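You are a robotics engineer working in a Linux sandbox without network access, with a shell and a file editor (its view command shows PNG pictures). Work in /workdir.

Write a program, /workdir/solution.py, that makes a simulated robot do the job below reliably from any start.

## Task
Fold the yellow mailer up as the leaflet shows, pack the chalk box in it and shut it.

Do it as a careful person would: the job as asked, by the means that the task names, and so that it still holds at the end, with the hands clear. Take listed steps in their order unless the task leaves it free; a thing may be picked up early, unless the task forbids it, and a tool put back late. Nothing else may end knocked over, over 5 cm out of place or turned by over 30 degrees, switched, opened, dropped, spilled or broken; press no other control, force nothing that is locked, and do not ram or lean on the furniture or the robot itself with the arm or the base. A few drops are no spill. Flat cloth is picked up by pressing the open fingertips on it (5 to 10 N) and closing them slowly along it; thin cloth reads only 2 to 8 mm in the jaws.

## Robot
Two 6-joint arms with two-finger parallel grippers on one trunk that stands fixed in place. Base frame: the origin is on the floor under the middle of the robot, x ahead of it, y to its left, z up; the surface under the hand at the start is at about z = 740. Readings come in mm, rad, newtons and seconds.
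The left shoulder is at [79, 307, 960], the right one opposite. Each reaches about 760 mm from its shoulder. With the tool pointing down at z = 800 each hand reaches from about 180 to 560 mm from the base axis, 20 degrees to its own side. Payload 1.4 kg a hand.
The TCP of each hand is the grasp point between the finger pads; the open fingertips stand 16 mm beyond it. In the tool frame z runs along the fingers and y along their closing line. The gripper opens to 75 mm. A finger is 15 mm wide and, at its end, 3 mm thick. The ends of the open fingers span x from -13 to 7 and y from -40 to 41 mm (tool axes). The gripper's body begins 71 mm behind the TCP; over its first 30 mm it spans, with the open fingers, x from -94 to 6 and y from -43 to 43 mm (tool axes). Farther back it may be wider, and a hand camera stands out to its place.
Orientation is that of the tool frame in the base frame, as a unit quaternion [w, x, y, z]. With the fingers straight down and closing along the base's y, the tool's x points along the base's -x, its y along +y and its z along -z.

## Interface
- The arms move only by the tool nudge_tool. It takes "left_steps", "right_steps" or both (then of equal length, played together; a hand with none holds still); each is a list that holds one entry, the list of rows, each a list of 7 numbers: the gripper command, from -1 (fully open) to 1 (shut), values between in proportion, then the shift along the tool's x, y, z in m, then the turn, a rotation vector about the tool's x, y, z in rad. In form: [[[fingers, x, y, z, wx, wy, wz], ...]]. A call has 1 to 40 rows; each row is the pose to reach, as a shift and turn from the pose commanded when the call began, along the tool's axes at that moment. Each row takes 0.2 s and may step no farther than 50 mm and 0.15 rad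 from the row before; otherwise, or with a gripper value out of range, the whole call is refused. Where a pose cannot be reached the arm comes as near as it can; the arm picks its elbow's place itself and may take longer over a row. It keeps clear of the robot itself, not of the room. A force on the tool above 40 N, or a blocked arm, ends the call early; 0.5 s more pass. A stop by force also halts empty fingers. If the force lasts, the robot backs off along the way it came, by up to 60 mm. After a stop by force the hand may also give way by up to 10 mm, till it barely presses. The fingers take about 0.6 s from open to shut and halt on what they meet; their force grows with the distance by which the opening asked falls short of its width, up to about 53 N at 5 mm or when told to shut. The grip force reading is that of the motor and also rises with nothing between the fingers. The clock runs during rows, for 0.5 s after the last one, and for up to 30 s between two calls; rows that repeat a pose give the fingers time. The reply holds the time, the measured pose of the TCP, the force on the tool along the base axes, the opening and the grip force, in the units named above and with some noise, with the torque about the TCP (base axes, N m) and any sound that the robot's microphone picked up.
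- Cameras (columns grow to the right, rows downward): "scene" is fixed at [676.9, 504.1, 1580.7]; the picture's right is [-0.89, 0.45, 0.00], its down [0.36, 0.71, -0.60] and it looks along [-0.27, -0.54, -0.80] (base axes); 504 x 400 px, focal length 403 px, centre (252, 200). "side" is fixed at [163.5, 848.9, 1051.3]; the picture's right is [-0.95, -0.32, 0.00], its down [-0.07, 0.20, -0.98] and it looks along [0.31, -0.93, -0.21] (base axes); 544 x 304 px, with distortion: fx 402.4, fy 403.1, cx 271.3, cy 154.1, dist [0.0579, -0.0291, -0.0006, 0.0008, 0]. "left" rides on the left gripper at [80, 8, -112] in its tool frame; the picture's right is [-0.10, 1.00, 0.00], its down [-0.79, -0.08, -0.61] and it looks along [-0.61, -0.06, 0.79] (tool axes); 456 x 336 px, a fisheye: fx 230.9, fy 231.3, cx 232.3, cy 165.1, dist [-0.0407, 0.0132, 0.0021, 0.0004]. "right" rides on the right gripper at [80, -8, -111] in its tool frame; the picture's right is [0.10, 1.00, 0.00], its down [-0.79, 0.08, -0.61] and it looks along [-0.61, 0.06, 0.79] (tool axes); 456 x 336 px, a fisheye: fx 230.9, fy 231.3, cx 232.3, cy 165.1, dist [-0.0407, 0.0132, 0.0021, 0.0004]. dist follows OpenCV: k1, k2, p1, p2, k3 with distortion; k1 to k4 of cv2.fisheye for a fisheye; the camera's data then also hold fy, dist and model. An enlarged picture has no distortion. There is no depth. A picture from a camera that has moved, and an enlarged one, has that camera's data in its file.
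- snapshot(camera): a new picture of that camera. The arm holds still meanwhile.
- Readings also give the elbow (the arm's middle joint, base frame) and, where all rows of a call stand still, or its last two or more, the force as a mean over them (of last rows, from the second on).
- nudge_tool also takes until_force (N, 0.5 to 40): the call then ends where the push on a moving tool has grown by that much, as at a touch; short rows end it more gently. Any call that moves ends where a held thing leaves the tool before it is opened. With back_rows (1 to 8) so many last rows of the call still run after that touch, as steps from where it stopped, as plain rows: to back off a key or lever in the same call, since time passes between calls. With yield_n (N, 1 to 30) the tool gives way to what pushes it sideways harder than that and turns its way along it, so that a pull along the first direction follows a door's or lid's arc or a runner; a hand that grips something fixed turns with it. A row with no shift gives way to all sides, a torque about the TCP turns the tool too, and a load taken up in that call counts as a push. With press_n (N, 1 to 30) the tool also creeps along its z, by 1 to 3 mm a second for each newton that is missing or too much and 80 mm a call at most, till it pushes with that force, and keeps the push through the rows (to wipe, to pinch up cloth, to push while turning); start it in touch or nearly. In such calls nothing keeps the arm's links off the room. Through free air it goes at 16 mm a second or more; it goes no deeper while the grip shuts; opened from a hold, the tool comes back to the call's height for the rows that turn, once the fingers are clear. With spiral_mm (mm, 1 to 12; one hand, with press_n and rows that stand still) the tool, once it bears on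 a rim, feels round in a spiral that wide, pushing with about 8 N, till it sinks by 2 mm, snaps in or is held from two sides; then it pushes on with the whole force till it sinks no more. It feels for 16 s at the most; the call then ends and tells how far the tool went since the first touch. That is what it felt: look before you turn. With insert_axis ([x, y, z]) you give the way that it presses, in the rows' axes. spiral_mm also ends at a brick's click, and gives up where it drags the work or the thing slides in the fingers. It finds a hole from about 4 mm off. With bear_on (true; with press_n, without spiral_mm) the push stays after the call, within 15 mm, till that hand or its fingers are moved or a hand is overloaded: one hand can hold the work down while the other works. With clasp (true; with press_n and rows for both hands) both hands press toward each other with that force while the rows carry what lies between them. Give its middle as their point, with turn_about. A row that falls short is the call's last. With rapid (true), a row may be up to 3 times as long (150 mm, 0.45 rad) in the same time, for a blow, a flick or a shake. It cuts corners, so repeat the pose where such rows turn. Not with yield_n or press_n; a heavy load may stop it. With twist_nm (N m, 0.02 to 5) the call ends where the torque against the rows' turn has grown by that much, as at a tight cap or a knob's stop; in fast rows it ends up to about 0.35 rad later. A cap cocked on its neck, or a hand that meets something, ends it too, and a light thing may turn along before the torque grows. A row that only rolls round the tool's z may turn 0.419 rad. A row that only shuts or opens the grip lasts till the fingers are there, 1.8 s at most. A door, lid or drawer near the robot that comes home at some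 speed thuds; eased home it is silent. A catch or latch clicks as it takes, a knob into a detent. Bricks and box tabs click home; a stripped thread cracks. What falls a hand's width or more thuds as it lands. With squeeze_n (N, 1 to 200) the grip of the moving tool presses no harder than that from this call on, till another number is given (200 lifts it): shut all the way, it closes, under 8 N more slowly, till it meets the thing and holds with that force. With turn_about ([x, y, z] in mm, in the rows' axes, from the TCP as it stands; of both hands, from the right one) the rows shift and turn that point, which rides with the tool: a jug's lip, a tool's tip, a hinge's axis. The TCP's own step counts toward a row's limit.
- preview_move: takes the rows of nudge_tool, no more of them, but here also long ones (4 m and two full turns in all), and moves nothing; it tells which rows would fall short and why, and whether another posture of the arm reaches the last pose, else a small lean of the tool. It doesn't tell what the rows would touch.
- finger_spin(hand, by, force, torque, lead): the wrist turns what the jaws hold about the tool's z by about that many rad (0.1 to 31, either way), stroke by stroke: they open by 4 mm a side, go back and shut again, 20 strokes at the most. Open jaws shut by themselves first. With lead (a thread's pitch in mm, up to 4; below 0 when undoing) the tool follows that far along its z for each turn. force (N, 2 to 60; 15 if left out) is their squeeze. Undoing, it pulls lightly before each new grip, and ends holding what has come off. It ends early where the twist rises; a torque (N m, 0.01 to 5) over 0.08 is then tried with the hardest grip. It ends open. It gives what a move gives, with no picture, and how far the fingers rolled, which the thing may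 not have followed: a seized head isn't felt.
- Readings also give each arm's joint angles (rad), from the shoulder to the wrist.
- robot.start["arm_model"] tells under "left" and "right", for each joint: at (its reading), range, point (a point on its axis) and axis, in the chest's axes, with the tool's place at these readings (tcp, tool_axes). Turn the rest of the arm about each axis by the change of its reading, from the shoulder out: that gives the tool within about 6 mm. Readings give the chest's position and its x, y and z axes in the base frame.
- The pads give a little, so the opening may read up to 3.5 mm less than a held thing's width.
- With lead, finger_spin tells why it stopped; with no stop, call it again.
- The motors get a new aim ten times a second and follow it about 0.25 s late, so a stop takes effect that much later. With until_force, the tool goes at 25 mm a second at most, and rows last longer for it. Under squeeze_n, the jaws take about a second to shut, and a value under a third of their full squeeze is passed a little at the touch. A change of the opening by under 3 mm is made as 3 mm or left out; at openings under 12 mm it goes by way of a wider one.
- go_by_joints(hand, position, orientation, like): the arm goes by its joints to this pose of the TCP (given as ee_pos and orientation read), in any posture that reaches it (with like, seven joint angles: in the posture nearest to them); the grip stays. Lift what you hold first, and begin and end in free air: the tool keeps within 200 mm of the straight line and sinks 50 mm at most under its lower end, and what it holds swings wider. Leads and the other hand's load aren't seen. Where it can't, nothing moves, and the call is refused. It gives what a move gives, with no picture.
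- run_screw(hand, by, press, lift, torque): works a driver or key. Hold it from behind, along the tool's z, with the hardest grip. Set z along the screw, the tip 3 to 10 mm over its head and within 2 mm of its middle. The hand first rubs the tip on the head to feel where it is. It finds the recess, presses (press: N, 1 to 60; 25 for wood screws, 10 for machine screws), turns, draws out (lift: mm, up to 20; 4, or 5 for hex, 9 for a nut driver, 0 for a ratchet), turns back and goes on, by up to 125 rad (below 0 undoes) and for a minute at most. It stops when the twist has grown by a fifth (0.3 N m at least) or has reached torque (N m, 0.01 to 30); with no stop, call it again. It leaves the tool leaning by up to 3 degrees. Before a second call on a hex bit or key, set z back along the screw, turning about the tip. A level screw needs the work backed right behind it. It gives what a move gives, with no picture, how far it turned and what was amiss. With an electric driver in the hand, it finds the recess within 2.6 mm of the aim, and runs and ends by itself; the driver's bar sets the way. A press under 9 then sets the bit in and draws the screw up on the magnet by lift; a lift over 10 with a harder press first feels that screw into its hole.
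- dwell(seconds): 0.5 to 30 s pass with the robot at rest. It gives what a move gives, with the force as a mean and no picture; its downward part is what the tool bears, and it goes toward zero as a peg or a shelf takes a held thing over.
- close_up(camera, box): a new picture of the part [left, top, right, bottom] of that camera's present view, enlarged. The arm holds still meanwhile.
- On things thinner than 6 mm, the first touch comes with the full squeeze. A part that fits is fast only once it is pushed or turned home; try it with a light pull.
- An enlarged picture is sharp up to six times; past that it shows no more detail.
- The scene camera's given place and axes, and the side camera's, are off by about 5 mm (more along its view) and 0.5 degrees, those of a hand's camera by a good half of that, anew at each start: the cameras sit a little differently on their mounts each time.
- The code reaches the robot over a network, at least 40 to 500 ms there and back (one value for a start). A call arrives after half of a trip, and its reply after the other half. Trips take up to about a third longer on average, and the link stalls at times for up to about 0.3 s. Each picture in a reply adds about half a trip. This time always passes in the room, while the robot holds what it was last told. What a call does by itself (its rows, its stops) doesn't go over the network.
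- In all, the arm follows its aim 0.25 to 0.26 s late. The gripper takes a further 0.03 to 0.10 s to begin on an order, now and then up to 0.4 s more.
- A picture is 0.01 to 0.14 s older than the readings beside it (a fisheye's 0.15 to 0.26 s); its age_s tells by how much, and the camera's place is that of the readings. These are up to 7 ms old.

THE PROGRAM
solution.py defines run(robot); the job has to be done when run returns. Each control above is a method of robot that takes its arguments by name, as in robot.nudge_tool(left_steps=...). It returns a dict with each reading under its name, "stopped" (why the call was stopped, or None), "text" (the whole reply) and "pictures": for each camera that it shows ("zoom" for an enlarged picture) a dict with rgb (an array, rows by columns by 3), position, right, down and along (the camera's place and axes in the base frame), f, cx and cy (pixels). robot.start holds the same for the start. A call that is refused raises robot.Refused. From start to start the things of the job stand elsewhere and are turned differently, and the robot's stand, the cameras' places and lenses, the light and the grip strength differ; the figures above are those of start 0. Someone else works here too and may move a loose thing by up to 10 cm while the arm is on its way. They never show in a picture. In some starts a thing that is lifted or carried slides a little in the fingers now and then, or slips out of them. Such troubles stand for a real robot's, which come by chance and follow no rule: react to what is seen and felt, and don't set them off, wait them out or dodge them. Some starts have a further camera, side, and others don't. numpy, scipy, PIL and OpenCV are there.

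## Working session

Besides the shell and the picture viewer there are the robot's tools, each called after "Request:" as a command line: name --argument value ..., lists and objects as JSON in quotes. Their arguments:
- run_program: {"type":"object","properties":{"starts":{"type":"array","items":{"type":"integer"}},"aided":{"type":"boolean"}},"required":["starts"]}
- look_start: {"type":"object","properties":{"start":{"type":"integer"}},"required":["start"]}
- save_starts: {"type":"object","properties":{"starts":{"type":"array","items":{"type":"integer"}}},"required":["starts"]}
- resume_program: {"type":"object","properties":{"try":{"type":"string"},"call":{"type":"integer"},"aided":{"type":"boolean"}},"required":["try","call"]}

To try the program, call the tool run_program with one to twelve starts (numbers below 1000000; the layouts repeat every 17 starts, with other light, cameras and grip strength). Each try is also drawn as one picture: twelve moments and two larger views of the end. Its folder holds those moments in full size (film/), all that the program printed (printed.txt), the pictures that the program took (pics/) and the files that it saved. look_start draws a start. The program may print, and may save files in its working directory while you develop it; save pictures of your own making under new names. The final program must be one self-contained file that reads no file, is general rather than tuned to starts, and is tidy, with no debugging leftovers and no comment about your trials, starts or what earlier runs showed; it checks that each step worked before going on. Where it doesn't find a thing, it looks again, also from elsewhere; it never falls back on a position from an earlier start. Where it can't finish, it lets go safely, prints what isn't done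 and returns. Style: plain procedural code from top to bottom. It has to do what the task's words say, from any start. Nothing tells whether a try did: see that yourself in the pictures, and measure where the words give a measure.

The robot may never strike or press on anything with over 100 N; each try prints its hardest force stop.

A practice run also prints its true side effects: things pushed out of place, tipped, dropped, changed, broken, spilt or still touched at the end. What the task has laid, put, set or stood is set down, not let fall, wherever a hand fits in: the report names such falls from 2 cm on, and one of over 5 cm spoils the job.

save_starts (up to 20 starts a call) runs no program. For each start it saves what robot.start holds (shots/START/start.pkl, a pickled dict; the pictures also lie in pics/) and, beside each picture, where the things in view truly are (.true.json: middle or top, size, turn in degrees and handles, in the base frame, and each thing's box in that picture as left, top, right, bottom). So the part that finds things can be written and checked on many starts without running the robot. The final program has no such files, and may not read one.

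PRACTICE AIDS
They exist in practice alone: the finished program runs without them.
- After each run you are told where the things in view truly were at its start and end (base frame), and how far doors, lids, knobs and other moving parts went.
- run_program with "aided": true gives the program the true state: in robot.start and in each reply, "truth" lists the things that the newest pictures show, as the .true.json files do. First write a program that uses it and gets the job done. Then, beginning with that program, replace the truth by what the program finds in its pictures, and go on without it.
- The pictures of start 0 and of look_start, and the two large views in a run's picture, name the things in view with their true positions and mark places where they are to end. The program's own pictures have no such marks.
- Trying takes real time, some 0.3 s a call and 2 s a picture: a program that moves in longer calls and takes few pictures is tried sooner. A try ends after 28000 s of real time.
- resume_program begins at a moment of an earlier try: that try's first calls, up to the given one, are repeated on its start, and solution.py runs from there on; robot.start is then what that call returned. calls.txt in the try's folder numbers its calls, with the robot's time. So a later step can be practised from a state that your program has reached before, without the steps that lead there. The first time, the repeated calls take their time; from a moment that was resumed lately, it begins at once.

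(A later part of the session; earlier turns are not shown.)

Request:
run_program --starts '[423,415,410,418,419,424,408,412,413,421,417,422]' --aided false

```text
start 423: the program ran to its end; ended at 1334 s after 582 calls; force stops 0; side effects: none; picture: runs/075_start423/film.png
truly, at the start (base frame, mm): yellow mailer middle [295.0, 62.0, 741.0], turned -64.0 degrees; chalk box middle [242.0, -259.0, 752.0], turned 35.0 degrees; yellow mailer inside top [299.0, 64.0, 742.0], turned -64.0 degrees; yellow mailer right front ear middle [275.0, -79.0, 741.0], turned to -0.0 degrees (shut 90.0, open 0.0); yellow mailer front wall middle [222.0, 26.0, 741.0], turned to 0.0 degrees (shut 90.0, open 0.0); yellow mailer right inner wall middle [374.0, -97.0, 741.0], turned to 0.0 degrees (shut 90.0, open 0.0); yellow mailer right wall top middle [362.0, -72.0, 741.0], turned to 0.0 degrees (shut 90.0, open 0.0); yellow mailer right outer wall middle [349.0, -47.0, 741.0], turned to 0.0 degrees (shut 90.0, open 0.0); yellow mailer left outer wall middle [241.0, 171.0, 741.0], turned to -0.0 degrees (shut 90.0, open 0.0); yellow mailer left front ear middle [171.0, 132.0, 741.0], turned to -0.0 degrees (shut 90.0, open 0.0); yellow mailer back wall middle [369.0, 99.0, 741.0], turned to -0.0 degrees (shut 90.0, open 0.0); yellow mailer left wall top middle [228.0, 197.0, 741.0], turned to 0.0 degrees (shut 90.0, open 0.0); yellow mailer left back ear middle [315.0, 204.0, 741.0], turned to 0.0 degrees (shut 90.0, open 0.0); yellow mailer left inner wall middle [216.0, 222.0, 741.0], turned to 0.0 degrees (shut 90.0, open 0.0); yellow mailer right back ear middle [420.0, -8.0, 741.0], turned to 0.0 degrees (shut 90.0, open 0.0); yellow mailer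 lid middle [441.0, 135.0, 741.0], turned to -0.0 degrees (shut 90.0, open 0.0)
truly, at the end (base frame, mm): yellow mailer middle [393.0, 8.0, 741.0], turned -86.0 degrees; chalk box middle [398.0, -11.0, 754.0], turned 96.0 degrees; yellow mailer inside top [397.0, 8.0, 742.0], turned -86.0 degrees; yellow mailer left wall top middle [386.0, 102.0, 793.0], turned to 89.8 degrees (shut 90.0, open 0.0); yellow mailer left front ear middle [355.0, 99.0, 766.0], turned to 89.5 degrees (shut 90.0, open 0.0); yellow mailer right wall top middle [399.0, -85.0, 793.0], turned to 89.9 degrees (shut 90.0, open 0.0); yellow mailer left outer wall middle [386.0, 104.0, 767.0], turned to 89.5 degrees (shut 90.0, open 0.0); yellow mailer right front ear middle [368.0, -87.0, 766.0], turned to 89.5 degrees (shut 90.0, open 0.0); yellow mailer left inner wall middle [387.0, 99.0, 768.0], turned to 89.4 degrees (shut 90.0, open 0.0); yellow mailer left lid wing middle [386.0, 92.0, 772.0], turned to 100.4 degrees (shut 90.0, open 0.0); yellow mailer right outer wall middle [400.0, -88.0, 767.0], turned to 89.5 degrees (shut 90.0, open 0.0); yellow mailer left back ear middle [417.0, 104.0, 765.0], turned to 89.5 degrees (shut 90.0, open 0.0); yellow mailer right inner wall middle [399.0, -83.0, 767.0], turned to 89.3 degrees (shut 90.0, open 0.0); yellow mailer right lid wing middle [397.0, -76.0, 772.0], turned to 100.9 degrees (shut 90.0, open 0.0); yellow mailer right back ear middle [430.0, -83.0, 765.0], turned to 89.5 degrees (shut 90.0, open 0.0); tennis ball middle [557.0, 439.0, 773.0], turned 123.0 degrees
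truly, parts that move: yellow mailer right front ear turns from 90 (shut) to 0 (open) degrees: -0 at the start, -24.4 to 149.2 on the way, 89.5 at the end; yellow mailer front wall turns from 90 (shut) to 0 (open) degrees: 0 at the start, 0 to 147.3 on the way, 89.3 at the end; yellow mailer right inner wall turns from 90 (shut) to 0 (open) degrees: 0 at the start, -0.7 to 108.7 on the way, 89.3 at the end; yellow mailer right wall top turns from 90 (shut) to 0 (open) degrees: 0 at the start, -1.3 to 91.5 on the way, 89.9 at the end; yellow mailer right outer wall turns from 90 (shut) to 0 (open) degrees: 0 at the start, -0.2 to 90.2 on the way, 89.5 at the end; yellow mailer left outer wall turns from 90 (shut) to 0 (open) degrees: -0 at the start, -0.2 to 90.5 on the way, 89.5 at the end; yellow mailer left front ear turns from 90 (shut) to 0 (open) degrees: -0 at the start, -24.4 to 148.6 on the way, 89.5 at the end; yellow mailer back wall turns from 90 (shut) to 0 (open) degrees: -0 at the start, -0.2 to 152.5 on the way, 91.2 at the end
The chalk box is packed and the mailer is shut.

start 415: the program ran to its end; ended at 1340 s after 579 calls; force stops 0; side effects: none; picture: runs/075_start415/film.png
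truly, at the start (base frame, mm): yellow mailer middle [344.0, 147.0, 741.0], turned -75.0 degrees; chalk box middle [578.0, -76.0, 752.0], turned -13.0 degrees; yellow mailer inside top [347.0, 148.0, 742.0], turned -75.0 degrees; yellow mailer left outer wall middle [312.0, 265.0, 741.0], turned to 0.0 degrees (shut 90.0, open 0.0); yellow mailer left wall top middle [305.0, 292.0, 741.0], turned to 0.0 degrees (shut 90.0, open 0.0); yellow mailer left front ear middle [236.0, 240.0, 741.0], turned to -0.0 degrees (shut 90.0, open 0.0); yellow mailer left back ear middle [391.0, 281.0, 741.0], turned to 0.0 degrees (shut 90.0, open 0.0); yellow mailer left inner wall middle [298.0, 319.0, 741.0], turned to 0.0 degrees (shut 90.0, open 0.0); yellow mailer front wall middle [265.0, 126.0, 741.0], turned to 0.0 degrees (shut 90.0, open 0.0); yellow mailer back wall middle [423.0, 168.0, 741.0], turned to -0.0 degrees (shut 90.0, open 0.0); yellow mailer left lid wing middle [476.0, 293.0, 741.0], turned to 0.0 degrees (shut 90.0, open 0.0); yellow mailer lid middle [501.0, 189.0, 741.0], turned to -0.0 degrees (shut 90.0, open 0.0); yellow mailer right outer wall middle [375.0, 29.0, 741.0], turned to 0.0 degrees (shut 90.0, open 0.0); yellow mailer right front ear middle [296.0, 12.0, 741.0], turned to -0.0 degrees (shut 90.0, open 0.0); yellow mailer right back ear middle [452.0, 54.0, 741.0], turned to 0.0 degrees (shut 90.0, open 0.0); yellow mailer right wall top middle [382.0, 2.0, 741.0], turned to 0.0 degrees (shut 90.0, open 0.0)
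truly, at the end (base frame, mm): yellow mailer middle [382.0, 8.0, 741.0], turned -87.0 degrees; chalk box middle [385.0, -9.0, 754.0], turned 93.0 degrees; yellow mailer inside top [386.0, 8.0, 742.0], turned -87.0 degrees; yellow mailer left wall top middle [378.0, 101.0, 793.0], turned to 88.4 degrees (shut 90.0, open 0.0); yellow mailer left front ear middle [346.0, 100.0, 766.0], turned to 89.5 degrees (shut 90.0, open 0.0); yellow mailer right wall top middle [387.0, -86.0, 793.0], turned to 91.3 degrees (shut 90.0, open 0.0); yellow mailer left outer wall middle [378.0, 104.0, 767.0], turned to 89.5 degrees (shut 90.0, open 0.0); yellow mailer left inner wall middle [378.0, 98.0, 768.0], turned to 90.8 degrees (shut 90.0, open 0.0); yellow mailer right front ear middle [355.0, -87.0, 766.0], turned to 89.5 degrees (shut 90.0, open 0.0); yellow mailer left lid wing middle [377.0, 91.0, 772.0], turned to 100.6 degrees (shut 90.0, open 0.0); yellow mailer right outer wall middle [387.0, -88.0, 767.0], turned to 89.5 degrees (shut 90.0, open 0.0); yellow mailer left back ear middle [409.0, 103.0, 765.0], turned to 89.5 degrees (shut 90.0, open 0.0); yellow mailer right inner wall middle [387.0, -83.0, 767.0], turned to 87.9 degrees (shut 90.0, open 0.0); yellow mailer right lid wing middle [385.0, -76.0, 772.0], turned to 100.5 degrees (shut 90.0, open 0.0); yellow mailer right back ear middle [418.0, -84.0, 765.0], turned to 89.5 degrees (shut 90.0, open 0.0); yellow mailer lid middle [382.0, 8.0, 791.0], turned to 90.9 degrees (shut 90.0, open 0.0)
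truly, parts that move: yellow mailer left outer wall turns from 90 (shut) to 0 (open) degrees: 0 at the start, -0.2 to 90.5 on the way, 89.5 at the end; yellow mailer left wall top turns from 90 (shut) to 0 (open) degrees: 0 at the start, -0.1 to 101 on the way, 88.4 at the end; yellow mailer left front ear turns from 90 (shut) to 0 (open) degrees: -0 at the start, -56.8 to 151.1 on the way, 89.5 at the end; yellow mailer left back ear turns from 90 (shut) to 0 (open) degrees: 0 at the start, -22.9 to 148.7 on the way, 89.5 at the end; yellow mailer left inner wall turns from 90 (shut) to 0 (open) degrees: 0 at the start, -0.5 to 107.6 on the way, 90.8 at the end; yellow mailer front wall turns from 90 (shut) to 0 (open) degrees: 0 at the start, -0.1 to 156.3 on the way, 89.2 at the end; yellow mailer back wall turns from 90 (shut) to 0 (open) degrees: -0 at the start, -0.2 to 149.9 on the way, 91.2 at the end; yellow mailer left lid wing turns from 90 (shut) to 0 (open) degrees: 0 at the start, 0 to 172.1 on the way, 100.6 at the end
The chalk box is packed and the mailer is shut.

start 410: the program ran to its end; ended at 1350 s after 572 calls; force stops 0; side effects: none; picture: runs/075_start410/film.png
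truly, at the start (base frame, mm): yellow mailer middle [349.0, 116.0, 741.0], turned -104.0 degrees; chalk box middle [375.0, -218.0, 752.0], turned -179.0 degrees; yellow mailer inside top [353.0, 115.0, 742.0], turned -104.0 degrees; yellow mailer right inner wall middle [305.0, -56.0, 741.0], turned to 0.0 degrees (shut 90.0, open 0.0); yellow mailer right wall top middle [312.0, -29.0, 741.0], turned to 0.0 degrees (shut 90.0, open 0.0); yellow mailer left outer wall middle [379.0, 234.0, 741.0], turned to 0.0 degrees (shut 90.0, open 0.0); yellow mailer left front ear middle [300.0, 250.0, 741.0], turned to -0.0 degrees (shut 90.0, open 0.0); yellow mailer right outer wall middle [319.0, -2.0, 741.0], turned to 0.0 degrees (shut 90.0, open 0.0); yellow mailer left wall top middle [386.0, 262.0, 741.0], turned to 0.0 degrees (shut 90.0, open 0.0); yellow mailer front wall middle [270.0, 137.0, 741.0], turned to 0.0 degrees (shut 90.0, open 0.0); yellow mailer right back ear middle [398.0, -18.0, 741.0], turned to 0.0 degrees (shut 90.0, open 0.0); yellow mailer left back ear middle [456.0, 211.0, 741.0], turned to 0.0 degrees (shut 90.0, open 0.0); yellow mailer back wall middle [428.0, 96.0, 741.0], turned to -0.0 degrees (shut 90.0, open 0.0); yellow mailer left inner wall middle [393.0, 289.0, 741.0], turned to 0.0 degrees (shut 90.0, open 0.0); yellow mailer right front ear middle [242.0, 22.0, 741.0], turned to -0.0 degrees (shut 90.0, open 0.0); yellow mailer right lid wing middle [482.0, -28.0, 741.0], turned to 0.0 degrees (shut 90.0, open 0.0)
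truly, at the end (base frame, mm): yellow mailer middle [409.0, 17.0, 741.0], turned -88.0 degrees; chalk box middle [411.0, 3.0, 754.0], turned -89.0 degrees; yellow mailer inside top [413.0, 17.0, 742.0], turned -88.0 degrees; yellow mailer left wall top middle [406.0, 110.0, 793.0], turned to 91.9 degrees (shut 90.0, open 0.0); yellow mailer left front ear middle [374.0, 109.0, 766.0], turned to 89.5 degrees (shut 90.0, open 0.0); yellow mailer left outer wall middle [406.0, 113.0, 767.0], turned to 89.5 degrees (shut 90.0, open 0.0); yellow mailer right wall top middle [412.0, -77.0, 793.0], turned to 92.3 degrees (shut 90.0, open 0.0); yellow mailer left inner wall middle [406.0, 108.0, 767.0], turned to 87.3 degrees (shut 90.0, open 0.0); yellow mailer left lid wing middle [405.0, 100.0, 772.0], turned to 100.9 degrees (shut 90.0, open 0.0); yellow mailer right front ear middle [380.0, -78.0, 766.0], turned to 89.5 degrees (shut 90.0, open 0.0); yellow mailer left back ear middle [437.0, 111.0, 765.0], turned to 89.5 degrees (shut 90.0, open 0.0); yellow mailer right outer wall middle [412.0, -79.0, 767.0], turned to 89.5 degrees (shut 90.0, open 0.0); yellow mailer right inner wall middle [412.0, -74.0, 767.0], turned to 86.9 degrees (shut 90.0, open 0.0); yellow mailer right lid wing middle [410.0, -67.0, 772.0], turned to 100.9 degrees (shut 90.0, open 0.0); yellow mailer right back ear middle [443.0, -76.0, 765.0], turned to 89.5 degrees (shut 90.0, open 0.0); tennis ball middle [570.0, 460.0, 773.0], turned 113.0 degrees
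truly, parts that move: yellow mailer right inner wall turns from 90 (shut) to 0 (open) degrees: 0 at the start, -0.8 to 107.8 on the way, 86.9 at the end; yellow mailer right wall top turns from 90 (shut) to 0 (open) degrees: 0 at the start, -0.7 to 93.8 on the way, 92.3 at the end; yellow mailer left outer wall turns from 90 (shut) to 0 (open) degrees: 0 at the start, -0.2 to 90.5 on the way, 89.5 at the end; yellow mailer left front ear turns from 90 (shut) to 0 (open) degrees: -0 at the start, -28.8 to 150.4 on the way, 89.5 at the end; yellow mailer right outer wall turns from 90 (shut) to 0 (open) degrees: 0 at the start, -0.2 to 90.5 on the way, 89.5 at the end; yellow mailer left wall top turns from 90 (shut) to 0 (open) degrees: 0 at the start, 0 to 102.5 on the way, 91.9 at the end; yellow mailer front wall turns from 90 (shut) to 0 (open) degrees: 0 at the start, 0 to 149.7 on the way, 89 at the end; yellow mailer right back ear turns from 90 (shut) to 0 (open) degrees: 0 at the start, -25.4 to 150.7 on the way, 89.5 at the end
The chalk box is packed and the mailer is shut.

start 418: the program ran to its end; ended at 1523 s after 649 calls; force stops 0; side effects: none; picture: runs/075_start418/film.png
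truly, at the start (base frame, mm): yellow mailer middle [362.0, 154.0, 741.0], turned -51.0 degrees; chalk box middle [484.0, -80.0, 752.0], turned -121.0 degrees; yellow mailer inside top [365.0, 157.0, 742.0], turned -51.0 degrees; yellow mailer left outer wall middle [285.0, 249.0, 741.0], turned to 0.0 degrees (shut 90.0, open 0.0); yellow mailer left wall top middle [267.0, 271.0, 741.0], turned to 0.0 degrees (shut 90.0, open 0.0); yellow mailer left back ear middle [350.0, 296.0, 741.0], turned to 0.0 degrees (shut 90.0, open 0.0); yellow mailer left inner wall middle [250.0, 292.0, 741.0], turned to 0.0 degrees (shut 90.0, open 0.0); yellow mailer left front ear middle [225.0, 195.0, 741.0], turned to -0.0 degrees (shut 90.0, open 0.0); yellow mailer back wall middle [426.0, 206.0, 741.0], turned to -0.0 degrees (shut 90.0, open 0.0); yellow mailer left lid wing middle [423.0, 341.0, 741.0], turned to 0.0 degrees (shut 90.0, open 0.0); yellow mailer front wall middle [299.0, 103.0, 741.0], turned to 0.0 degrees (shut 90.0, open 0.0); yellow mailer lid middle [488.0, 257.0, 741.0], turned to -0.0 degrees (shut 90.0, open 0.0); yellow mailer right outer wall middle [439.0, 60.0, 741.0], turned to 0.0 degrees (shut 90.0, open 0.0); yellow mailer right back ear middle [499.0, 114.0, 741.0], turned to 0.0 degrees (shut 90.0, open 0.0); yellow mailer tuck flap middle [549.0, 306.0, 741.0], turned to -0.0 degrees (shut 90.0, open 0.0); tennis ball middle [487.0, 478.0, 773.0], turned 55.0 degrees
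truly, at the end (base frame, mm): yellow mailer middle [415.0, 2.0, 741.0], turned -89.0 degrees; chalk box middle [418.0, -14.0, 754.0], turned -90.0 degrees; yellow mailer inside top [419.0, 2.0, 742.0], turned -89.0 degrees; tennis ball middle [487.0, 478.0, 773.0], turned 55.0 degrees; yellow mailer left wall top middle [413.0, 96.0, 793.0], turned to 90.6 degrees (shut 90.0, open 0.0); yellow mailer left front ear middle [381.0, 95.0, 766.0], turned to 89.5 degrees (shut 90.0, open 0.0); yellow mailer right wall top middle [416.0, -92.0, 793.0], turned to 88.7 degrees (shut 90.0, open 0.0); yellow mailer left outer wall middle [413.0, 98.0, 767.0], turned to 89.5 degrees (shut 90.0, open 0.0); yellow mailer left inner wall middle [413.0, 93.0, 767.0], turned to 88.6 degrees (shut 90.0, open 0.0); yellow mailer left lid wing middle [412.0, 86.0, 772.0], turned to 100.9 degrees (shut 90.0, open 0.0); yellow mailer right front ear middle [384.0, -92.0, 766.0], turned to 89.5 degrees (shut 90.0, open 0.0); yellow mailer right outer wall middle [416.0, -94.0, 767.0], turned to 89.5 degrees (shut 90.0, open 0.0); yellow mailer left back ear middle [444.0, 96.0, 765.0], turned to 89.5 degrees (shut 90.0, open 0.0); yellow mailer right inner wall middle [416.0, -89.0, 768.0], turned to 90.5 degrees (shut 90.0, open 0.0); yellow mailer right lid wing middle [414.0, -82.0, 772.0], turned to 100.8 degrees (shut 90.0, open 0.0); yellow mailer right back ear middle [447.0, -91.0, 765.0], turned to 89.5 degrees (shut 90.0, open 0.0)
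truly, parts that move: yellow mailer left outer wall turns from 90 (shut) to 0 (open) degrees: 0 at the start, -0.2 to 90.5 on the way, 89.5 at the end; yellow mailer left wall top turns from 90 (shut) to 0 (open) degrees: 0 at the start, -0.6 to 100.1 on the way, 90.6 at the end; yellow mailer left back ear turns from 90 (shut) to 0 (open) degrees: 0 at the start, -19.4 to 148 on the way, 89.5 at the end; yellow mailer left inner wall turns from 90 (shut) to 0 (open) degrees: 0 at the start, -1.1 to 107.8 on the way, 88.6 at the end; yellow mailer left front ear turns from 90 (shut) to 0 (open) degrees: -0 at the start, -33.9 to 149.8 on the way, 89.5 at the end; yellow mailer back wall turns from 90 (shut) to 0 (open) degrees: -0 at the start, -0.1 to 148.7 on the way, 91.4 at the end; yellow mailer left lid wing turns from 90 (shut) to 0 (open) degrees: 0 at the start, 0 to 172 on the way, 100.9 at the end; yellow mailer front wall turns from 90 (shut) to 0 (open) degrees: 0 at the start, -0.9 to 150.7 on the way, 89 at the end
Trying again: the edge of the left inner panel has not come up
Trying again: the edge of the front panel has not come up
Trying again: the edge of the front panel has not come up
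The chalk box is packed and the mailer is shut.

start 419: the program ran to its end; ended at 1661 s after 612 calls; force stops 0; side effects: none; picture: runs/075_start419/film.png
truly, at the start (base frame, mm): yellow mailer middle [333.0, 106.0, 741.0], turned -121.0 degrees; chalk box middle [355.0, -111.0, 752.0], turned 172.0 degrees; yellow mailer inside top [336.0, 104.0, 742.0], turned -121.0 degrees; yellow mailer right back ear middle [341.0, -37.0, 741.0], turned to 0.0 degrees (shut 90.0, open 0.0); yellow mailer right inner wall middle [241.0, -47.0, 741.0], turned to 0.0 degrees (shut 90.0, open 0.0); yellow mailer right wall top middle [256.0, -23.0, 741.0], turned to 0.0 degrees (shut 90.0, open 0.0); yellow mailer right lid wing middle [420.0, -71.0, 741.0], turned to 0.0 degrees (shut 90.0, open 0.0); yellow mailer right outer wall middle [270.0, 1.0, 741.0], turned to 0.0 degrees (shut 90.0, open 0.0); yellow mailer back wall middle [403.0, 64.0, 741.0], turned to -0.0 degrees (shut 90.0, open 0.0); yellow mailer right front ear middle [203.0, 46.0, 741.0], turned to -0.0 degrees (shut 90.0, open 0.0); yellow mailer front wall middle [262.0, 148.0, 741.0], turned to 0.0 degrees (shut 90.0, open 0.0); yellow mailer lid middle [472.0, 22.0, 741.0], turned to -0.0 degrees (shut 90.0, open 0.0); yellow mailer left front ear middle [324.0, 248.0, 741.0], turned to -0.0 degrees (shut 90.0, open 0.0); yellow mailer left outer wall middle [395.0, 210.0, 741.0], turned to -0.0 degrees (shut 90.0, open 0.0); yellow mailer left wall top middle [410.0, 235.0, 741.0], turned to 0.0 degrees (shut 90.0, open 0.0); yellow mailer tuck flap middle [539.0, -18.0, 741.0], turned to -0.0 degrees (shut 90.0, open 0.0)
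truly, at the end (base frame, mm): yellow mailer middle [410.0, 8.0, 741.0], turned -90.0 degrees; chalk box middle [414.0, -7.0, 754.0], turned -89.0 degrees; yellow mailer inside top [414.0, 8.0, 742.0], turned -90.0 degrees; yellow mailer left wall top middle [410.0, 102.0, 793.0], turned to 94.9 degrees (shut 90.0, open 0.0); yellow mailer left front ear middle [378.0, 102.0, 766.0], turned to 89.5 degrees (shut 90.0, open 0.0); yellow mailer right wall top middle [409.0, -86.0, 793.0], turned to 89.3 degrees (shut 90.0, open 0.0); yellow mailer left outer wall middle [410.0, 104.0, 767.0], turned to 89.5 degrees (shut 90.0, open 0.0); yellow mailer left inner wall middle [410.0, 99.0, 767.0], turned to 84.3 degrees (shut 90.0, open 0.0); yellow mailer left lid wing middle [408.0, 94.0, 772.0], turned to 94.9 degrees (shut 90.0, open 0.0); yellow mailer right front ear middle [377.0, -86.0, 766.0], turned to 89.5 degrees (shut 90.0, open 0.0); tennis ball middle [541.0, 442.0, 773.0], turned 96.0 degrees; yellow mailer right outer wall middle [409.0, -88.0, 767.0], turned to 89.5 degrees (shut 90.0, open 0.0); yellow mailer right inner wall middle [409.0, -83.0, 768.0], turned to 89.9 degrees (shut 90.0, open 0.0); yellow mailer left back ear middle [441.0, 101.0, 765.0], turned to 89.5 degrees (shut 90.0, open 0.0); yellow mailer right lid wing middle [408.0, -78.0, 772.0], turned to 94.2 degrees (shut 90.0, open 0.0); yellow mailer right back ear middle [440.0, -86.0, 765.0], turned to 89.5 degrees (shut 90.0, open 0.0)
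truly, parts that move: yellow mailer right back ear turns from 90 (shut) to 0 (open) degrees: 0 at the start, -14.4 to 149.1 on the way, 89.5 at the end; yellow mailer right inner wall turns from 90 (shut) to 0 (open) degrees: 0 at the start, -0.6 to 110.3 on the way, 89.9 at the end; yellow mailer right wall top turns from 90 (shut) to 0 (open) degrees: 0 at the start, -1.3 to 100.3 on the way, 89.3 at the end; yellow mailer right lid wing turns from 90 (shut) to 0 (open) degrees: 0 at the start, 0 to 172 on the way, 94.2 at the end; yellow mailer right outer wall turns from 90 (shut) to 0 (open) degrees: 0 at the start, -0.2 to 90.5 on the way, 89.5 at the end; yellow mailer back wall turns from 90 (shut) to 0 (open) degrees: -0 at the start, -1 to 147.2 on the way, 91.4 at the end; yellow mailer right front ear turns from 90 (shut) to 0 (open) degrees: -0 at the start, -35 to 148.8 on the way, 89.5 at the end; yellow mailer front wall turns from 90 (shut) to 0 (open) degrees: 0 at the start, -0.1 to 151 on the way, 89.1 at the end
Trying again: the edge of the front panel has not come up
The chalk box is packed and the mailer is shut.

start 424: the program ran to its end; ended at 1315 s after 578 calls; force stops 1, the hardest at 40 N; side effects: none; picture: runs/075_start424/film.png
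truly, at the start (base frame, mm): yellow mailer middle [341.0, 119.0, 741.0], turned -111.0 degrees; chalk box middle [399.0, -85.0, 753.0], turned -126.0 degrees; yellow mailer inside top [345.0, 118.0, 742.0], turned -111.0 degrees; yellow mailer left outer wall middle [385.0, 233.0, 741.0], turned to 0.0 degrees (shut 90.0, open 0.0); yellow mailer left wall top middle [396.0, 259.0, 741.0], turned to 0.0 degrees (shut 90.0, open 0.0); yellow mailer left inner wall middle [406.0, 285.0, 741.0], turned to 0.0 degrees (shut 90.0, open 0.0); yellow mailer left front ear middle [309.0, 258.0, 741.0], turned to -0.0 degrees (shut 90.0, open 0.0); yellow mailer left back ear middle [459.0, 200.0, 741.0], turned to 0.0 degrees (shut 90.0, open 0.0); yellow mailer front wall middle [265.0, 149.0, 741.0], turned to 0.0 degrees (shut 90.0, open 0.0); yellow mailer back wall middle [417.0, 89.0, 741.0], turned to -0.0 degrees (shut 90.0, open 0.0); yellow mailer left lid wing middle [533.0, 158.0, 741.0], turned to 0.0 degrees (shut 90.0, open 0.0); yellow mailer lid middle [493.0, 60.0, 741.0], turned to 0.0 degrees (shut 90.0, open 0.0); yellow mailer right outer wall middle [296.0, 6.0, 741.0], turned to 0.0 degrees (shut 90.0, open 0.0); yellow mailer right front ear middle [223.0, 39.0, 741.0], turned to -0.0 degrees (shut 90.0, open 0.0); yellow mailer right back ear middle [373.0, -20.0, 741.0], turned to 0.0 degrees (shut 90.0, open 0.0); yellow mailer right wall top middle [286.0, -21.0, 741.0], turned to -0.0 degrees (shut 90.0, open 0.0)
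truly, at the end (base frame, mm): yellow mailer middle [407.0, 2.0, 741.0], turned -90.0 degrees; chalk box middle [412.0, -13.0, 754.0], turned -89.0 degrees; yellow mailer inside top [411.0, 2.0, 742.0], turned -90.0 degrees; yellow mailer left wall top middle [407.0, 95.0, 793.0], turned to 94.4 degrees (shut 90.0, open 0.0); yellow mailer left front ear middle [375.0, 95.0, 766.0], turned to 89.5 degrees (shut 90.0, open 0.0); yellow mailer right wall top middle [407.0, -92.0, 793.0], turned to 92.4 degrees (shut 90.0, open 0.0); tennis ball middle [500.0, 493.0, 773.0], turned 82.0 degrees; yellow mailer left outer wall middle [407.0, 98.0, 767.0], turned to 89.5 degrees (shut 90.0, open 0.0); yellow mailer right front ear middle [375.0, -92.0, 766.0], turned to 89.5 degrees (shut 90.0, open 0.0); yellow mailer left lid wing middle [406.0, 88.0, 772.0], turned to 92.8 degrees (shut 90.0, open 0.0); yellow mailer left inner wall middle [407.0, 93.0, 767.0], turned to 84.8 degrees (shut 90.0, open 0.0); yellow mailer right outer wall middle [407.0, -94.0, 767.0], turned to 89.5 degrees (shut 90.0, open 0.0); yellow mailer right inner wall middle [407.0, -89.0, 767.0], turned to 86.9 degrees (shut 90.0, open 0.0); yellow mailer right lid wing middle [406.0, -85.0, 772.0], turned to 93.4 degrees (shut 90.0, open 0.0); yellow mailer left back ear middle [438.0, 95.0, 765.0], turned to 89.5 degrees (shut 90.0, open 0.0); yellow mailer right back ear middle [438.0, -92.0, 765.0], turned to 89.5 degrees (shut 90.0, open 0.0)
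truly, parts that move: yellow mailer left outer wall turns from 90 (shut) to 0 (open) degrees: 0 at the start, -0.2 to 90.5 on the way, 89.5 at the end; yellow mailer left wall top turns from 90 (shut) to 0 (open) degrees: 0 at the start, -0.1 to 102.7 on the way, 94.4 at the end; yellow mailer left inner wall turns from 90 (shut) to 0 (open) degrees: 0 at the start, 0 to 105.8 on the way, 84.8 at the end; yellow mailer left front ear turns from 90 (shut) to 0 (open) degrees: -0 at the start, -50.5 to 149.4 on the way, 89.5 at the end; yellow mailer left back ear turns from 90 (shut) to 0 (open) degrees: 0 at the start, -17.9 to 147.2 on the way, 89.5 at the end; yellow mailer front wall turns from 90 (shut) to 0 (open) degrees: 0 at the start, 0 to 154.7 on the way, 89.1 at the end; yellow mailer back wall turns from 90 (shut) to 0 (open) degrees: -0 at the start, -0.1 to 148.1 on the way, 91.4 at the end; yellow mailer left lid wing turns from 90 (shut) to 0 (open) degrees: 0 at the start, 0 to 172 on the way, 92.8 at the end
The chalk box is packed and the mailer is shut.

start 408: the program ran to its end; ended at 1364 s after 588 calls; force stops 0; side effects: none; picture: runs/075_start408/film.png
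truly, at the start (base frame, mm): yellow mailer middle [360.0, -37.0, 741.0], turned -73.0 degrees; chalk box middle [449.0, -312.0, 752.0], turned -96.0 degrees; yellow mailer inside top [363.0, -36.0, 742.0], turned -73.0 degrees; yellow mailer left front ear middle [248.0, 52.0, 741.0], turned to -0.0 degrees (shut 90.0, open 0.0); yellow mailer left outer wall middle [323.0, 80.0, 741.0], turned to 0.0 degrees (shut 90.0, open 0.0); yellow mailer left wall top middle [315.0, 107.0, 741.0], turned to 0.0 degrees (shut 90.0, open 0.0); yellow mailer front wall middle [282.0, -61.0, 741.0], turned to 0.0 degrees (shut 90.0, open 0.0); yellow mailer left inner wall middle [307.0, 133.0, 741.0], turned to 0.0 degrees (shut 90.0, open 0.0); yellow mailer left back ear middle [401.0, 100.0, 741.0], turned to 0.0 degrees (shut 90.0, open 0.0); yellow mailer back wall middle [438.0, -12.0, 741.0], turned to -0.0 degrees (shut 90.0, open 0.0); yellow mailer right front ear middle [318.0, -173.0, 741.0], turned to -0.0 degrees (shut 90.0, open 0.0); yellow mailer right outer wall middle [396.0, -153.0, 741.0], turned to 0.0 degrees (shut 90.0, open 0.0); yellow mailer left lid wing middle [486.0, 114.0, 741.0], turned to 0.0 degrees (shut 90.0, open 0.0); yellow mailer lid middle [515.0, 12.0, 741.0], turned to -0.0 degrees (shut 90.0, open 0.0); yellow mailer right wall top middle [404.0, -180.0, 741.0], turned to 0.0 degrees (shut 90.0, open 0.0); yellow mailer right back ear middle [471.0, -125.0, 741.0], turned to 0.0 degrees (shut 90.0, open 0.0)
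truly, at the end (base frame, mm): yellow mailer middle [405.0, 6.0, 741.0], turned -91.0 degrees; chalk box middle [407.0, -8.0, 754.0], turned -91.0 degrees; yellow mailer inside top [409.0, 6.0, 742.0], turned -91.0 degrees; yellow mailer left wall top middle [406.0, 99.0, 793.0], turned to 91.2 degrees (shut 90.0, open 0.0); tennis ball middle [537.0, 387.0, 773.0], turned 82.0 degrees; bed knob middle [284.0, 565.0, 753.0], turned 90.0 degrees; yellow mailer right wall top middle [404.0, -88.0, 793.0], turned to 92.8 degrees (shut 90.0, open 0.0); yellow mailer left front ear middle [374.0, 100.0, 766.0], turned to 89.5 degrees (shut 90.0, open 0.0); yellow mailer right front ear middle [372.0, -88.0, 766.0], turned to 89.5 degrees (shut 90.0, open 0.0); yellow mailer left outer wall middle [406.0, 102.0, 767.0], turned to 89.5 degrees (shut 90.0, open 0.0); yellow mailer left inner wall middle [406.0, 96.0, 767.0], turned to 88.0 degrees (shut 90.0, open 0.0); yellow mailer left lid wing middle [404.0, 90.0, 772.0], turned to 100.7 degrees (shut 90.0, open 0.0); yellow mailer right outer wall middle [404.0, -90.0, 767.0], turned to 89.5 degrees (shut 90.0, open 0.0); yellow mailer right inner wall middle [404.0, -85.0, 767.0], turned to 86.4 degrees (shut 90.0, open 0.0); yellow mailer right lid wing middle [402.0, -78.0, 772.0], turned to 100.8 degrees (shut 90.0, open 0.0); yellow mailer left back ear middle [437.0, 99.0, 765.0], turned to 89.5 degrees (shut 90.0, open 0.0)
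truly, parts that move: yellow mailer left front ear turns from 90 (shut) to 0 (open) degrees: -0 at the start, -62.2 to 148.8 on the way, 89.5 at the end; yellow mailer left outer wall turns from 90 (shut) to 0 (open) degrees: 0 at the start, -0.2 to 90.5 on the way, 89.5 at the end; yellow mailer left wall top turns from 90 (shut) to 0 (open) degrees: 0 at the start, -0.7 to 100.7 on the way, 91.2 at the end; yellow mailer front wall turns from 90 (shut) to 0 (open) degrees: 0 at the start, 0 to 157.5 on the way, 89.1 at the end; yellow mailer left inner wall turns from 90 (shut) to 0 (open) degrees: 0 at the start, -0.7 to 106.4 on the way, 88 at the end; yellow mailer left back ear turns from 90 (shut) to 0 (open) degrees: 0 at the start, -27.6 to 149.7 on the way, 89.5 at the end; yellow mailer back wall turns from 90 (shut) to 0 (open) degrees: -0 at the start, -0.2 to 151.8 on the way, 91.4 at the end; yellow mailer right front ear turns from 90 (shut) to 0 (open) degrees: -0 at the start, -62.2 to 149.8 on the way, 89.5 at the end
The chalk box is packed and the mailer is shut.

start 412: the program ran to its end; ended at 1498 s after 594 calls; force stops 0; side effects: none; picture: runs/075_start412/film.png
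truly, at the start (base frame, mm): yellow mailer middle [339.0, 160.0, 741.0], turned -64.0 degrees; chalk box middle [338.0, -98.0, 752.0], turned 33.0 degrees; yellow mailer inside top [342.0, 162.0, 742.0], turned -64.0 degrees; yellow mailer front wall middle [265.0, 124.0, 741.0], turned to 0.0 degrees (shut 90.0, open 0.0); yellow mailer left front ear middle [215.0, 231.0, 741.0], turned to -0.0 degrees (shut 90.0, open 0.0); yellow mailer left outer wall middle [286.0, 270.0, 741.0], turned to 0.0 degrees (shut 90.0, open 0.0); yellow mailer left wall top middle [273.0, 295.0, 741.0], turned to 0.0 degrees (shut 90.0, open 0.0); yellow mailer back wall middle [413.0, 195.0, 741.0], turned to -0.0 degrees (shut 90.0, open 0.0); yellow mailer left inner wall middle [261.0, 320.0, 741.0], turned to 0.0 degrees (shut 90.0, open 0.0); yellow mailer left back ear middle [360.0, 301.0, 741.0], turned to 0.0 degrees (shut 90.0, open 0.0); yellow mailer right front ear middle [317.0, 19.0, 741.0], turned to -0.0 degrees (shut 90.0, open 0.0); yellow mailer right outer wall middle [392.0, 50.0, 741.0], turned to 0.0 degrees (shut 90.0, open 0.0); yellow mailer right wall top middle [404.0, 24.0, 741.0], turned to 0.0 degrees (shut 90.0, open 0.0); yellow mailer right back ear middle [462.0, 89.0, 741.0], turned to 0.0 degrees (shut 90.0, open 0.0); yellow mailer lid middle [485.0, 230.0, 741.0], turned to -0.0 degrees (shut 90.0, open 0.0); yellow mailer left lid wing middle [441.0, 328.0, 741.0], turned to 0.0 degrees (shut 90.0, open 0.0)
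truly, at the end (base frame, mm): yellow mailer middle [408.0, 9.0, 741.0], turned -91.0 degrees; chalk box middle [408.0, -8.0, 754.0], turned 87.0 degrees; yellow mailer inside top [412.0, 9.0, 742.0], turned -91.0 degrees; yellow mailer left wall top middle [410.0, 103.0, 793.0], turned to 89.0 degrees (shut 90.0, open 0.0); yellow mailer right wall top middle [406.0, -85.0, 793.0], turned to 88.0 degrees (shut 90.0, open 0.0); yellow mailer left front ear middle [378.0, 103.0, 766.0], turned to 89.5 degrees (shut 90.0, open 0.0); yellow mailer right front ear middle [374.0, -84.0, 766.0], turned to 89.5 degrees (shut 90.0, open 0.0); yellow mailer left outer wall middle [410.0, 105.0, 767.0], turned to 89.5 degrees (shut 90.0, open 0.0); yellow mailer left lid wing middle [409.0, 96.0, 772.0], turned to 92.1 degrees (shut 90.0, open 0.0); yellow mailer right outer wall middle [406.0, -87.0, 767.0], turned to 89.5 degrees (shut 90.0, open 0.0); yellow mailer left inner wall middle [410.0, 100.0, 768.0], turned to 90.2 degrees (shut 90.0, open 0.0); yellow mailer right inner wall middle [406.0, -82.0, 768.0], turned to 91.2 degrees (shut 90.0, open 0.0); yellow mailer right lid wing middle [404.0, -78.0, 772.0], turned to 92.4 degrees (shut 90.0, open 0.0); yellow mailer left back ear middle [441.0, 102.0, 765.0], turned to 89.5 degrees (shut 90.0, open 0.0); yellow mailer right back ear middle [437.0, -85.0, 765.0], turned to 89.5 degrees (shut 90.0, open 0.0); tennis ball middle [540.0, 547.0, 773.0], turned 70.0 degrees
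truly, parts that move: yellow mailer front wall turns from 90 (shut) to 0 (open) degrees: 0 at the start, 0 to 151.6 on the way, 89 at the end; yellow mailer left front ear turns from 90 (shut) to 0 (open) degrees: -0 at the start, -38.7 to 149.2 on the way, 89.5 at the end; yellow mailer left outer wall turns from 90 (shut) to 0 (open) degrees: 0 at the start, -0.2 to 90.5 on the way, 89.5 at the end; yellow mailer left wall top turns from 90 (shut) to 0 (open) degrees: 0 at the start, -0.9 to 100.9 on the way, 89 at the end; yellow mailer back wall turns from 90 (shut) to 0 (open) degrees: -0 at the start, -0.1 to 152.6 on the way, 91.4 at the end; yellow mailer left inner wall turns from 90 (shut) to 0 (open) degrees: 0 at the start, 0 to 105.9 on the way, 90.2 at the end; yellow mailer left back ear turns from 90 (shut) to 0 (open) degrees: 0 at the start, -28.1 to 148.6 on the way, 89.5 at the end; yellow mailer right front ear turns from 90 (shut) to 0 (open) degrees: -0 at the start, -38.7 to 151.6 on the way, 89.5 at the end
The chalk box is packed and the mailer is shut.

start 413: the program ran to its end; ended at 1354 s after 585 calls; force stops 0; side effects: none; picture: runs/075_start413/film.png
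truly, at the start (base frame, mm): yellow mailer middle [456.0, 195.0, 741.0], turned -60.0 degrees; chalk box middle [515.0, -186.0, 752.0], turned 64.0 degrees; yellow mailer inside top [459.0, 197.0, 742.0], turned -60.0 degrees; yellow mailer left front ear middle [327.0, 257.0, 741.0], turned to -0.0 degrees (shut 90.0, open 0.0); yellow mailer left outer wall middle [395.0, 300.0, 741.0], turned to -0.0 degrees (shut 90.0, open 0.0); yellow mailer left wall top middle [381.0, 325.0, 741.0], turned to 0.0 degrees (shut 90.0, open 0.0); yellow mailer front wall middle [385.0, 154.0, 741.0], turned to 0.0 degrees (shut 90.0, open 0.0); yellow mailer left inner wall middle [367.0, 349.0, 741.0], turned to 0.0 degrees (shut 90.0, open 0.0); yellow mailer left back ear middle [466.0, 337.0, 741.0], turned to 0.0 degrees (shut 90.0, open 0.0); yellow mailer back wall middle [527.0, 236.0, 741.0], turned to -0.0 degrees (shut 90.0, open 0.0); yellow mailer right front ear middle [445.0, 53.0, 741.0], turned to -0.0 degrees (shut 90.0, open 0.0); yellow mailer right outer wall middle [517.0, 89.0, 741.0], turned to 0.0 degrees (shut 90.0, open 0.0); yellow mailer left lid wing middle [545.0, 370.0, 741.0], turned to 0.0 degrees (shut 90.0, open 0.0); yellow mailer right wall top middle [531.0, 65.0, 741.0], turned to 0.0 degrees (shut 90.0, open 0.0); yellow mailer lid middle [597.0, 276.0, 741.0], turned to -0.0 degrees (shut 90.0, open 0.0); yellow mailer right back ear middle [584.0, 133.0, 741.0], turned to 0.0 degrees (shut 90.0, open 0.0)
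truly, at the end (base frame, mm): yellow mailer middle [407.0, 2.0, 741.0], turned -88.0 degrees; chalk box middle [412.0, -15.0, 754.0], turned 95.0 degrees; yellow mailer inside top [411.0, 3.0, 742.0], turned -88.0 degrees; yellow mailer left wall top middle [404.0, 96.0, 793.0], turned to 90.3 degrees (shut 90.0, open 0.0); yellow mailer right wall top middle [410.0, -91.0, 793.0], turned to 89.5 degrees (shut 90.0, open 0.0); yellow mailer left front ear middle [372.0, 95.0, 766.0], turned to 89.5 degrees (shut 90.0, open 0.0); yellow mailer left outer wall middle [404.0, 98.0, 767.0], turned to 89.5 degrees (shut 90.0, open 0.0); yellow mailer right front ear middle [378.0, -92.0, 766.0], turned to 89.5 degrees (shut 90.0, open 0.0); yellow mailer left inner wall middle [404.0, 93.0, 767.0], turned to 88.9 degrees (shut 90.0, open 0.0); yellow mailer left lid wing middle [403.0, 86.0, 772.0], turned to 100.5 degrees (shut 90.0, open 0.0); yellow mailer right outer wall middle [410.0, -94.0, 767.0], turned to 89.5 degrees (shut 90.0, open 0.0); yellow mailer right inner wall middle [410.0, -88.0, 768.0], turned to 89.7 degrees (shut 90.0, open 0.0); yellow mailer left back ear middle [435.0, 97.0, 765.0], turned to 89.5 degrees (shut 90.0, open 0.0); yellow mailer right lid wing middle [408.0, -82.0, 772.0], turned to 100.4 degrees (shut 90.0, open 0.0); yellow mailer right back ear middle [441.0, -90.0, 765.0], turned to 89.5 degrees (shut 90.0, open 0.0); bed knob middle [384.0, 615.0, 753.0], turned 90.0 degrees
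truly, parts that move: yellow mailer left front ear turns from 90 (shut) to 0 (open) degrees: -0 at the start, -53.2 to 154.6 on the way, 89.5 at the end; yellow mailer left outer wall turns from 90 (shut) to 0 (open) degrees: -0 at the start, -1.2 to 90.6 on the way, 89.5 at the end; yellow mailer left wall top turns from 90 (shut) to 0 (open) degrees: 0 at the start, 0 to 100.7 on the way, 90.3 at the end; yellow mailer front wall turns from 90 (shut) to 0 (open) degrees: 0 at the start, 0 to 155.3 on the way, 89.1 at the end; yellow mailer left inner wall turns from 90 (shut) to 0 (open) degrees: 0 at the start, -0.8 to 109.4 on the way, 88.9 at the end; yellow mailer left back ear turns from 90 (shut) to 0 (open) degrees: 0 at the start, -19.7 to 148.3 on the way, 89.5 at the end; yellow mailer back wall turns from 90 (shut) to 0 (open) degrees: -0 at the start, -0.1 to 148.7 on the way, 91.3 at the end; yellow mailer right front ear turns from 90 (shut) to 0 (open) degrees: -0 at the start, -53.2 to 152.9 on the way, 89.5 at the end
The chalk box is packed and the mailer is shut.

start 421: the program ran to its end; ended at 1350 s after 579 calls; force stops 0; side effects: none; picture: runs/075_start421/film.png
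truly, at the start (base frame, mm): yellow mailer middle [278.0, 150.0, 741.0], turned -81.0 degrees; chalk box middle [292.0, -92.0, 753.0], turned 59.0 degrees; yellow mailer inside top [282.0, 151.0, 742.0], turned -81.0 degrees; yellow mailer left back ear middle [340.0, 278.0, 741.0], turned to 0.0 degrees (shut 90.0, open 0.0); yellow mailer left outer wall middle [260.0, 271.0, 741.0], turned to -0.0 degrees (shut 90.0, open 0.0); yellow mailer left wall top middle [256.0, 299.0, 741.0], turned to 0.0 degrees (shut 90.0, open 0.0); yellow mailer back wall middle [359.0, 162.0, 741.0], turned to -0.0 degrees (shut 90.0, open 0.0); yellow mailer left inner wall middle [251.0, 326.0, 741.0], turned to 0.0 degrees (shut 90.0, open 0.0); yellow mailer left lid wing middle [425.0, 280.0, 741.0], turned to 0.0 degrees (shut 90.0, open 0.0); yellow mailer left front ear middle [181.0, 255.0, 741.0], turned to -0.0 degrees (shut 90.0, open 0.0); yellow mailer lid middle [439.0, 174.0, 741.0], turned to -0.0 degrees (shut 90.0, open 0.0); yellow mailer front wall middle [197.0, 138.0, 741.0], turned to 0.0 degrees (shut 90.0, open 0.0); yellow mailer right back ear middle [375.0, 45.0, 741.0], turned to 0.0 degrees (shut 90.0, open 0.0); yellow mailer tuck flap middle [516.0, 186.0, 741.0], turned to -0.0 degrees (shut 90.0, open 0.0); yellow mailer right outer wall middle [296.0, 29.0, 741.0], turned to -0.0 degrees (shut 90.0, open 0.0); yellow mailer right lid wing middle [457.0, 69.0, 741.0], turned to 0.0 degrees (shut 90.0, open 0.0)
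truly, at the end (base frame, mm): yellow mailer middle [411.0, 11.0, 741.0], turned -92.0 degrees; chalk box middle [415.0, -5.0, 754.0], turned 88.0 degrees; yellow mailer inside top [415.0, 11.0, 742.0], turned -92.0 degrees; yellow mailer left wall top middle [414.0, 105.0, 793.0], turned to 89.1 degrees (shut 90.0, open 0.0); yellow mailer left front ear middle [382.0, 106.0, 766.0], turned to 89.5 degrees (shut 90.0, open 0.0); yellow mailer left outer wall middle [414.0, 107.0, 767.0], turned to 89.5 degrees (shut 90.0, open 0.0); yellow mailer right wall top middle [407.0, -82.0, 793.0], turned to 87.7 degrees (shut 90.0, open 0.0); yellow mailer left inner wall middle [414.0, 102.0, 768.0], turned to 90.1 degrees (shut 90.0, open 0.0); yellow mailer left lid wing middle [412.0, 95.0, 772.0], turned to 100.6 degrees (shut 90.0, open 0.0); yellow mailer right front ear middle [376.0, -81.0, 766.0], turned to 89.5 degrees (shut 90.0, open 0.0); yellow mailer right outer wall middle [407.0, -85.0, 767.0], turned to 89.5 degrees (shut 90.0, open 0.0); yellow mailer left back ear middle [445.0, 104.0, 765.0], turned to 89.5 degrees (shut 90.0, open 0.0); tennis ball middle [535.0, 476.0, 773.0], turned 71.0 degrees; yellow mailer right inner wall middle [408.0, -80.0, 768.0], turned to 91.5 degrees (shut 90.0, open 0.0); yellow mailer right lid wing middle [406.0, -73.0, 772.0], turned to 100.6 degrees (shut 90.0, open 0.0); yellow mailer right back ear middle [438.0, -83.0, 765.0], turned to 89.5 degrees (shut 90.0, open 0.0)
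truly, parts that move: yellow mailer left back ear turns from 90 (shut) to 0 (open) degrees: 0 at the start, -27.6 to 148.6 on the way, 89.5 at the end; yellow mailer left outer wall turns from 90 (shut) to 0 (open) degrees: -0 at the start, -0.2 to 90.6 on the way, 89.5 at the end; yellow mailer left wall top turns from 90 (shut) to 0 (open) degrees: 0 at the start, -0.9 to 100.1 on the way, 89.1 at the end; yellow mailer back wall turns from 90 (shut) to 0 (open) degrees: -0 at the start, -0 to 151.9 on the way, 91.4 at the end; yellow mailer left inner wall turns from 90 (shut) to 0 (open) degrees: 0 at the start, -0.6 to 107.8 on the way, 90.1 at the end; yellow mailer left lid wing turns from 90 (shut) to 0 (open) degrees: 0 at the start, 0 to 172 on the way, 100.6 at the end; yellow mailer left front ear turns from 90 (shut) to 0 (open) degrees: -0 at the start, -39.1 to 149.7 on the way, 89.5 at the end; yellow mailer lid turns from 90 (shut) to 0 (open) degrees: -0 at the start, -10 to 90.8 on the way, 90.8 at the end
The chalk box is packed and the mailer is shut.

start 417: the program ran to its end; ended at 1406 s after 571 calls; force stops 0; side effects: none; picture: runs/075_start417/film.png
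truly, at the start (base frame, mm): yellow mailer middle [311.0, 85.0, 741.0], turned -86.0 degrees; chalk box middle [305.0, -177.0, 752.0], turned -25.0 degrees; yellow mailer inside top [315.0, 85.0, 742.0], turned -86.0 degrees; yellow mailer left back ear middle [382.0, 209.0, 741.0], turned to 0.0 degrees (shut 90.0, open 0.0); yellow mailer left outer wall middle [302.0, 206.0, 741.0], turned to 0.0 degrees (shut 90.0, open 0.0); yellow mailer left wall top middle [299.0, 235.0, 741.0], turned to 0.0 degrees (shut 90.0, open 0.0); yellow mailer back wall middle [393.0, 91.0, 741.0], turned to -0.0 degrees (shut 90.0, open 0.0); yellow mailer right inner wall middle [325.0, -93.0, 741.0], turned to 0.0 degrees (shut 90.0, open 0.0); yellow mailer left inner wall middle [297.0, 262.0, 741.0], turned to 0.0 degrees (shut 90.0, open 0.0); yellow mailer right wall top middle [323.0, -65.0, 741.0], turned to 0.0 degrees (shut 90.0, open 0.0); yellow mailer left lid wing middle [467.0, 204.0, 741.0], turned to 0.0 degrees (shut 90.0, open 0.0); yellow mailer right outer wall middle [321.0, -37.0, 741.0], turned to 0.0 degrees (shut 90.0, open 0.0); yellow mailer left front ear middle [222.0, 196.0, 741.0], turned to -0.0 degrees (shut 90.0, open 0.0); yellow mailer right front ear middle [240.0, -39.0, 741.0], turned to -0.0 degrees (shut 90.0, open 0.0); yellow mailer lid middle [474.0, 97.0, 741.0], turned to -0.0 degrees (shut 90.0, open 0.0); yellow mailer front wall middle [230.0, 79.0, 741.0], turned to 0.0 degrees (shut 90.0, open 0.0)
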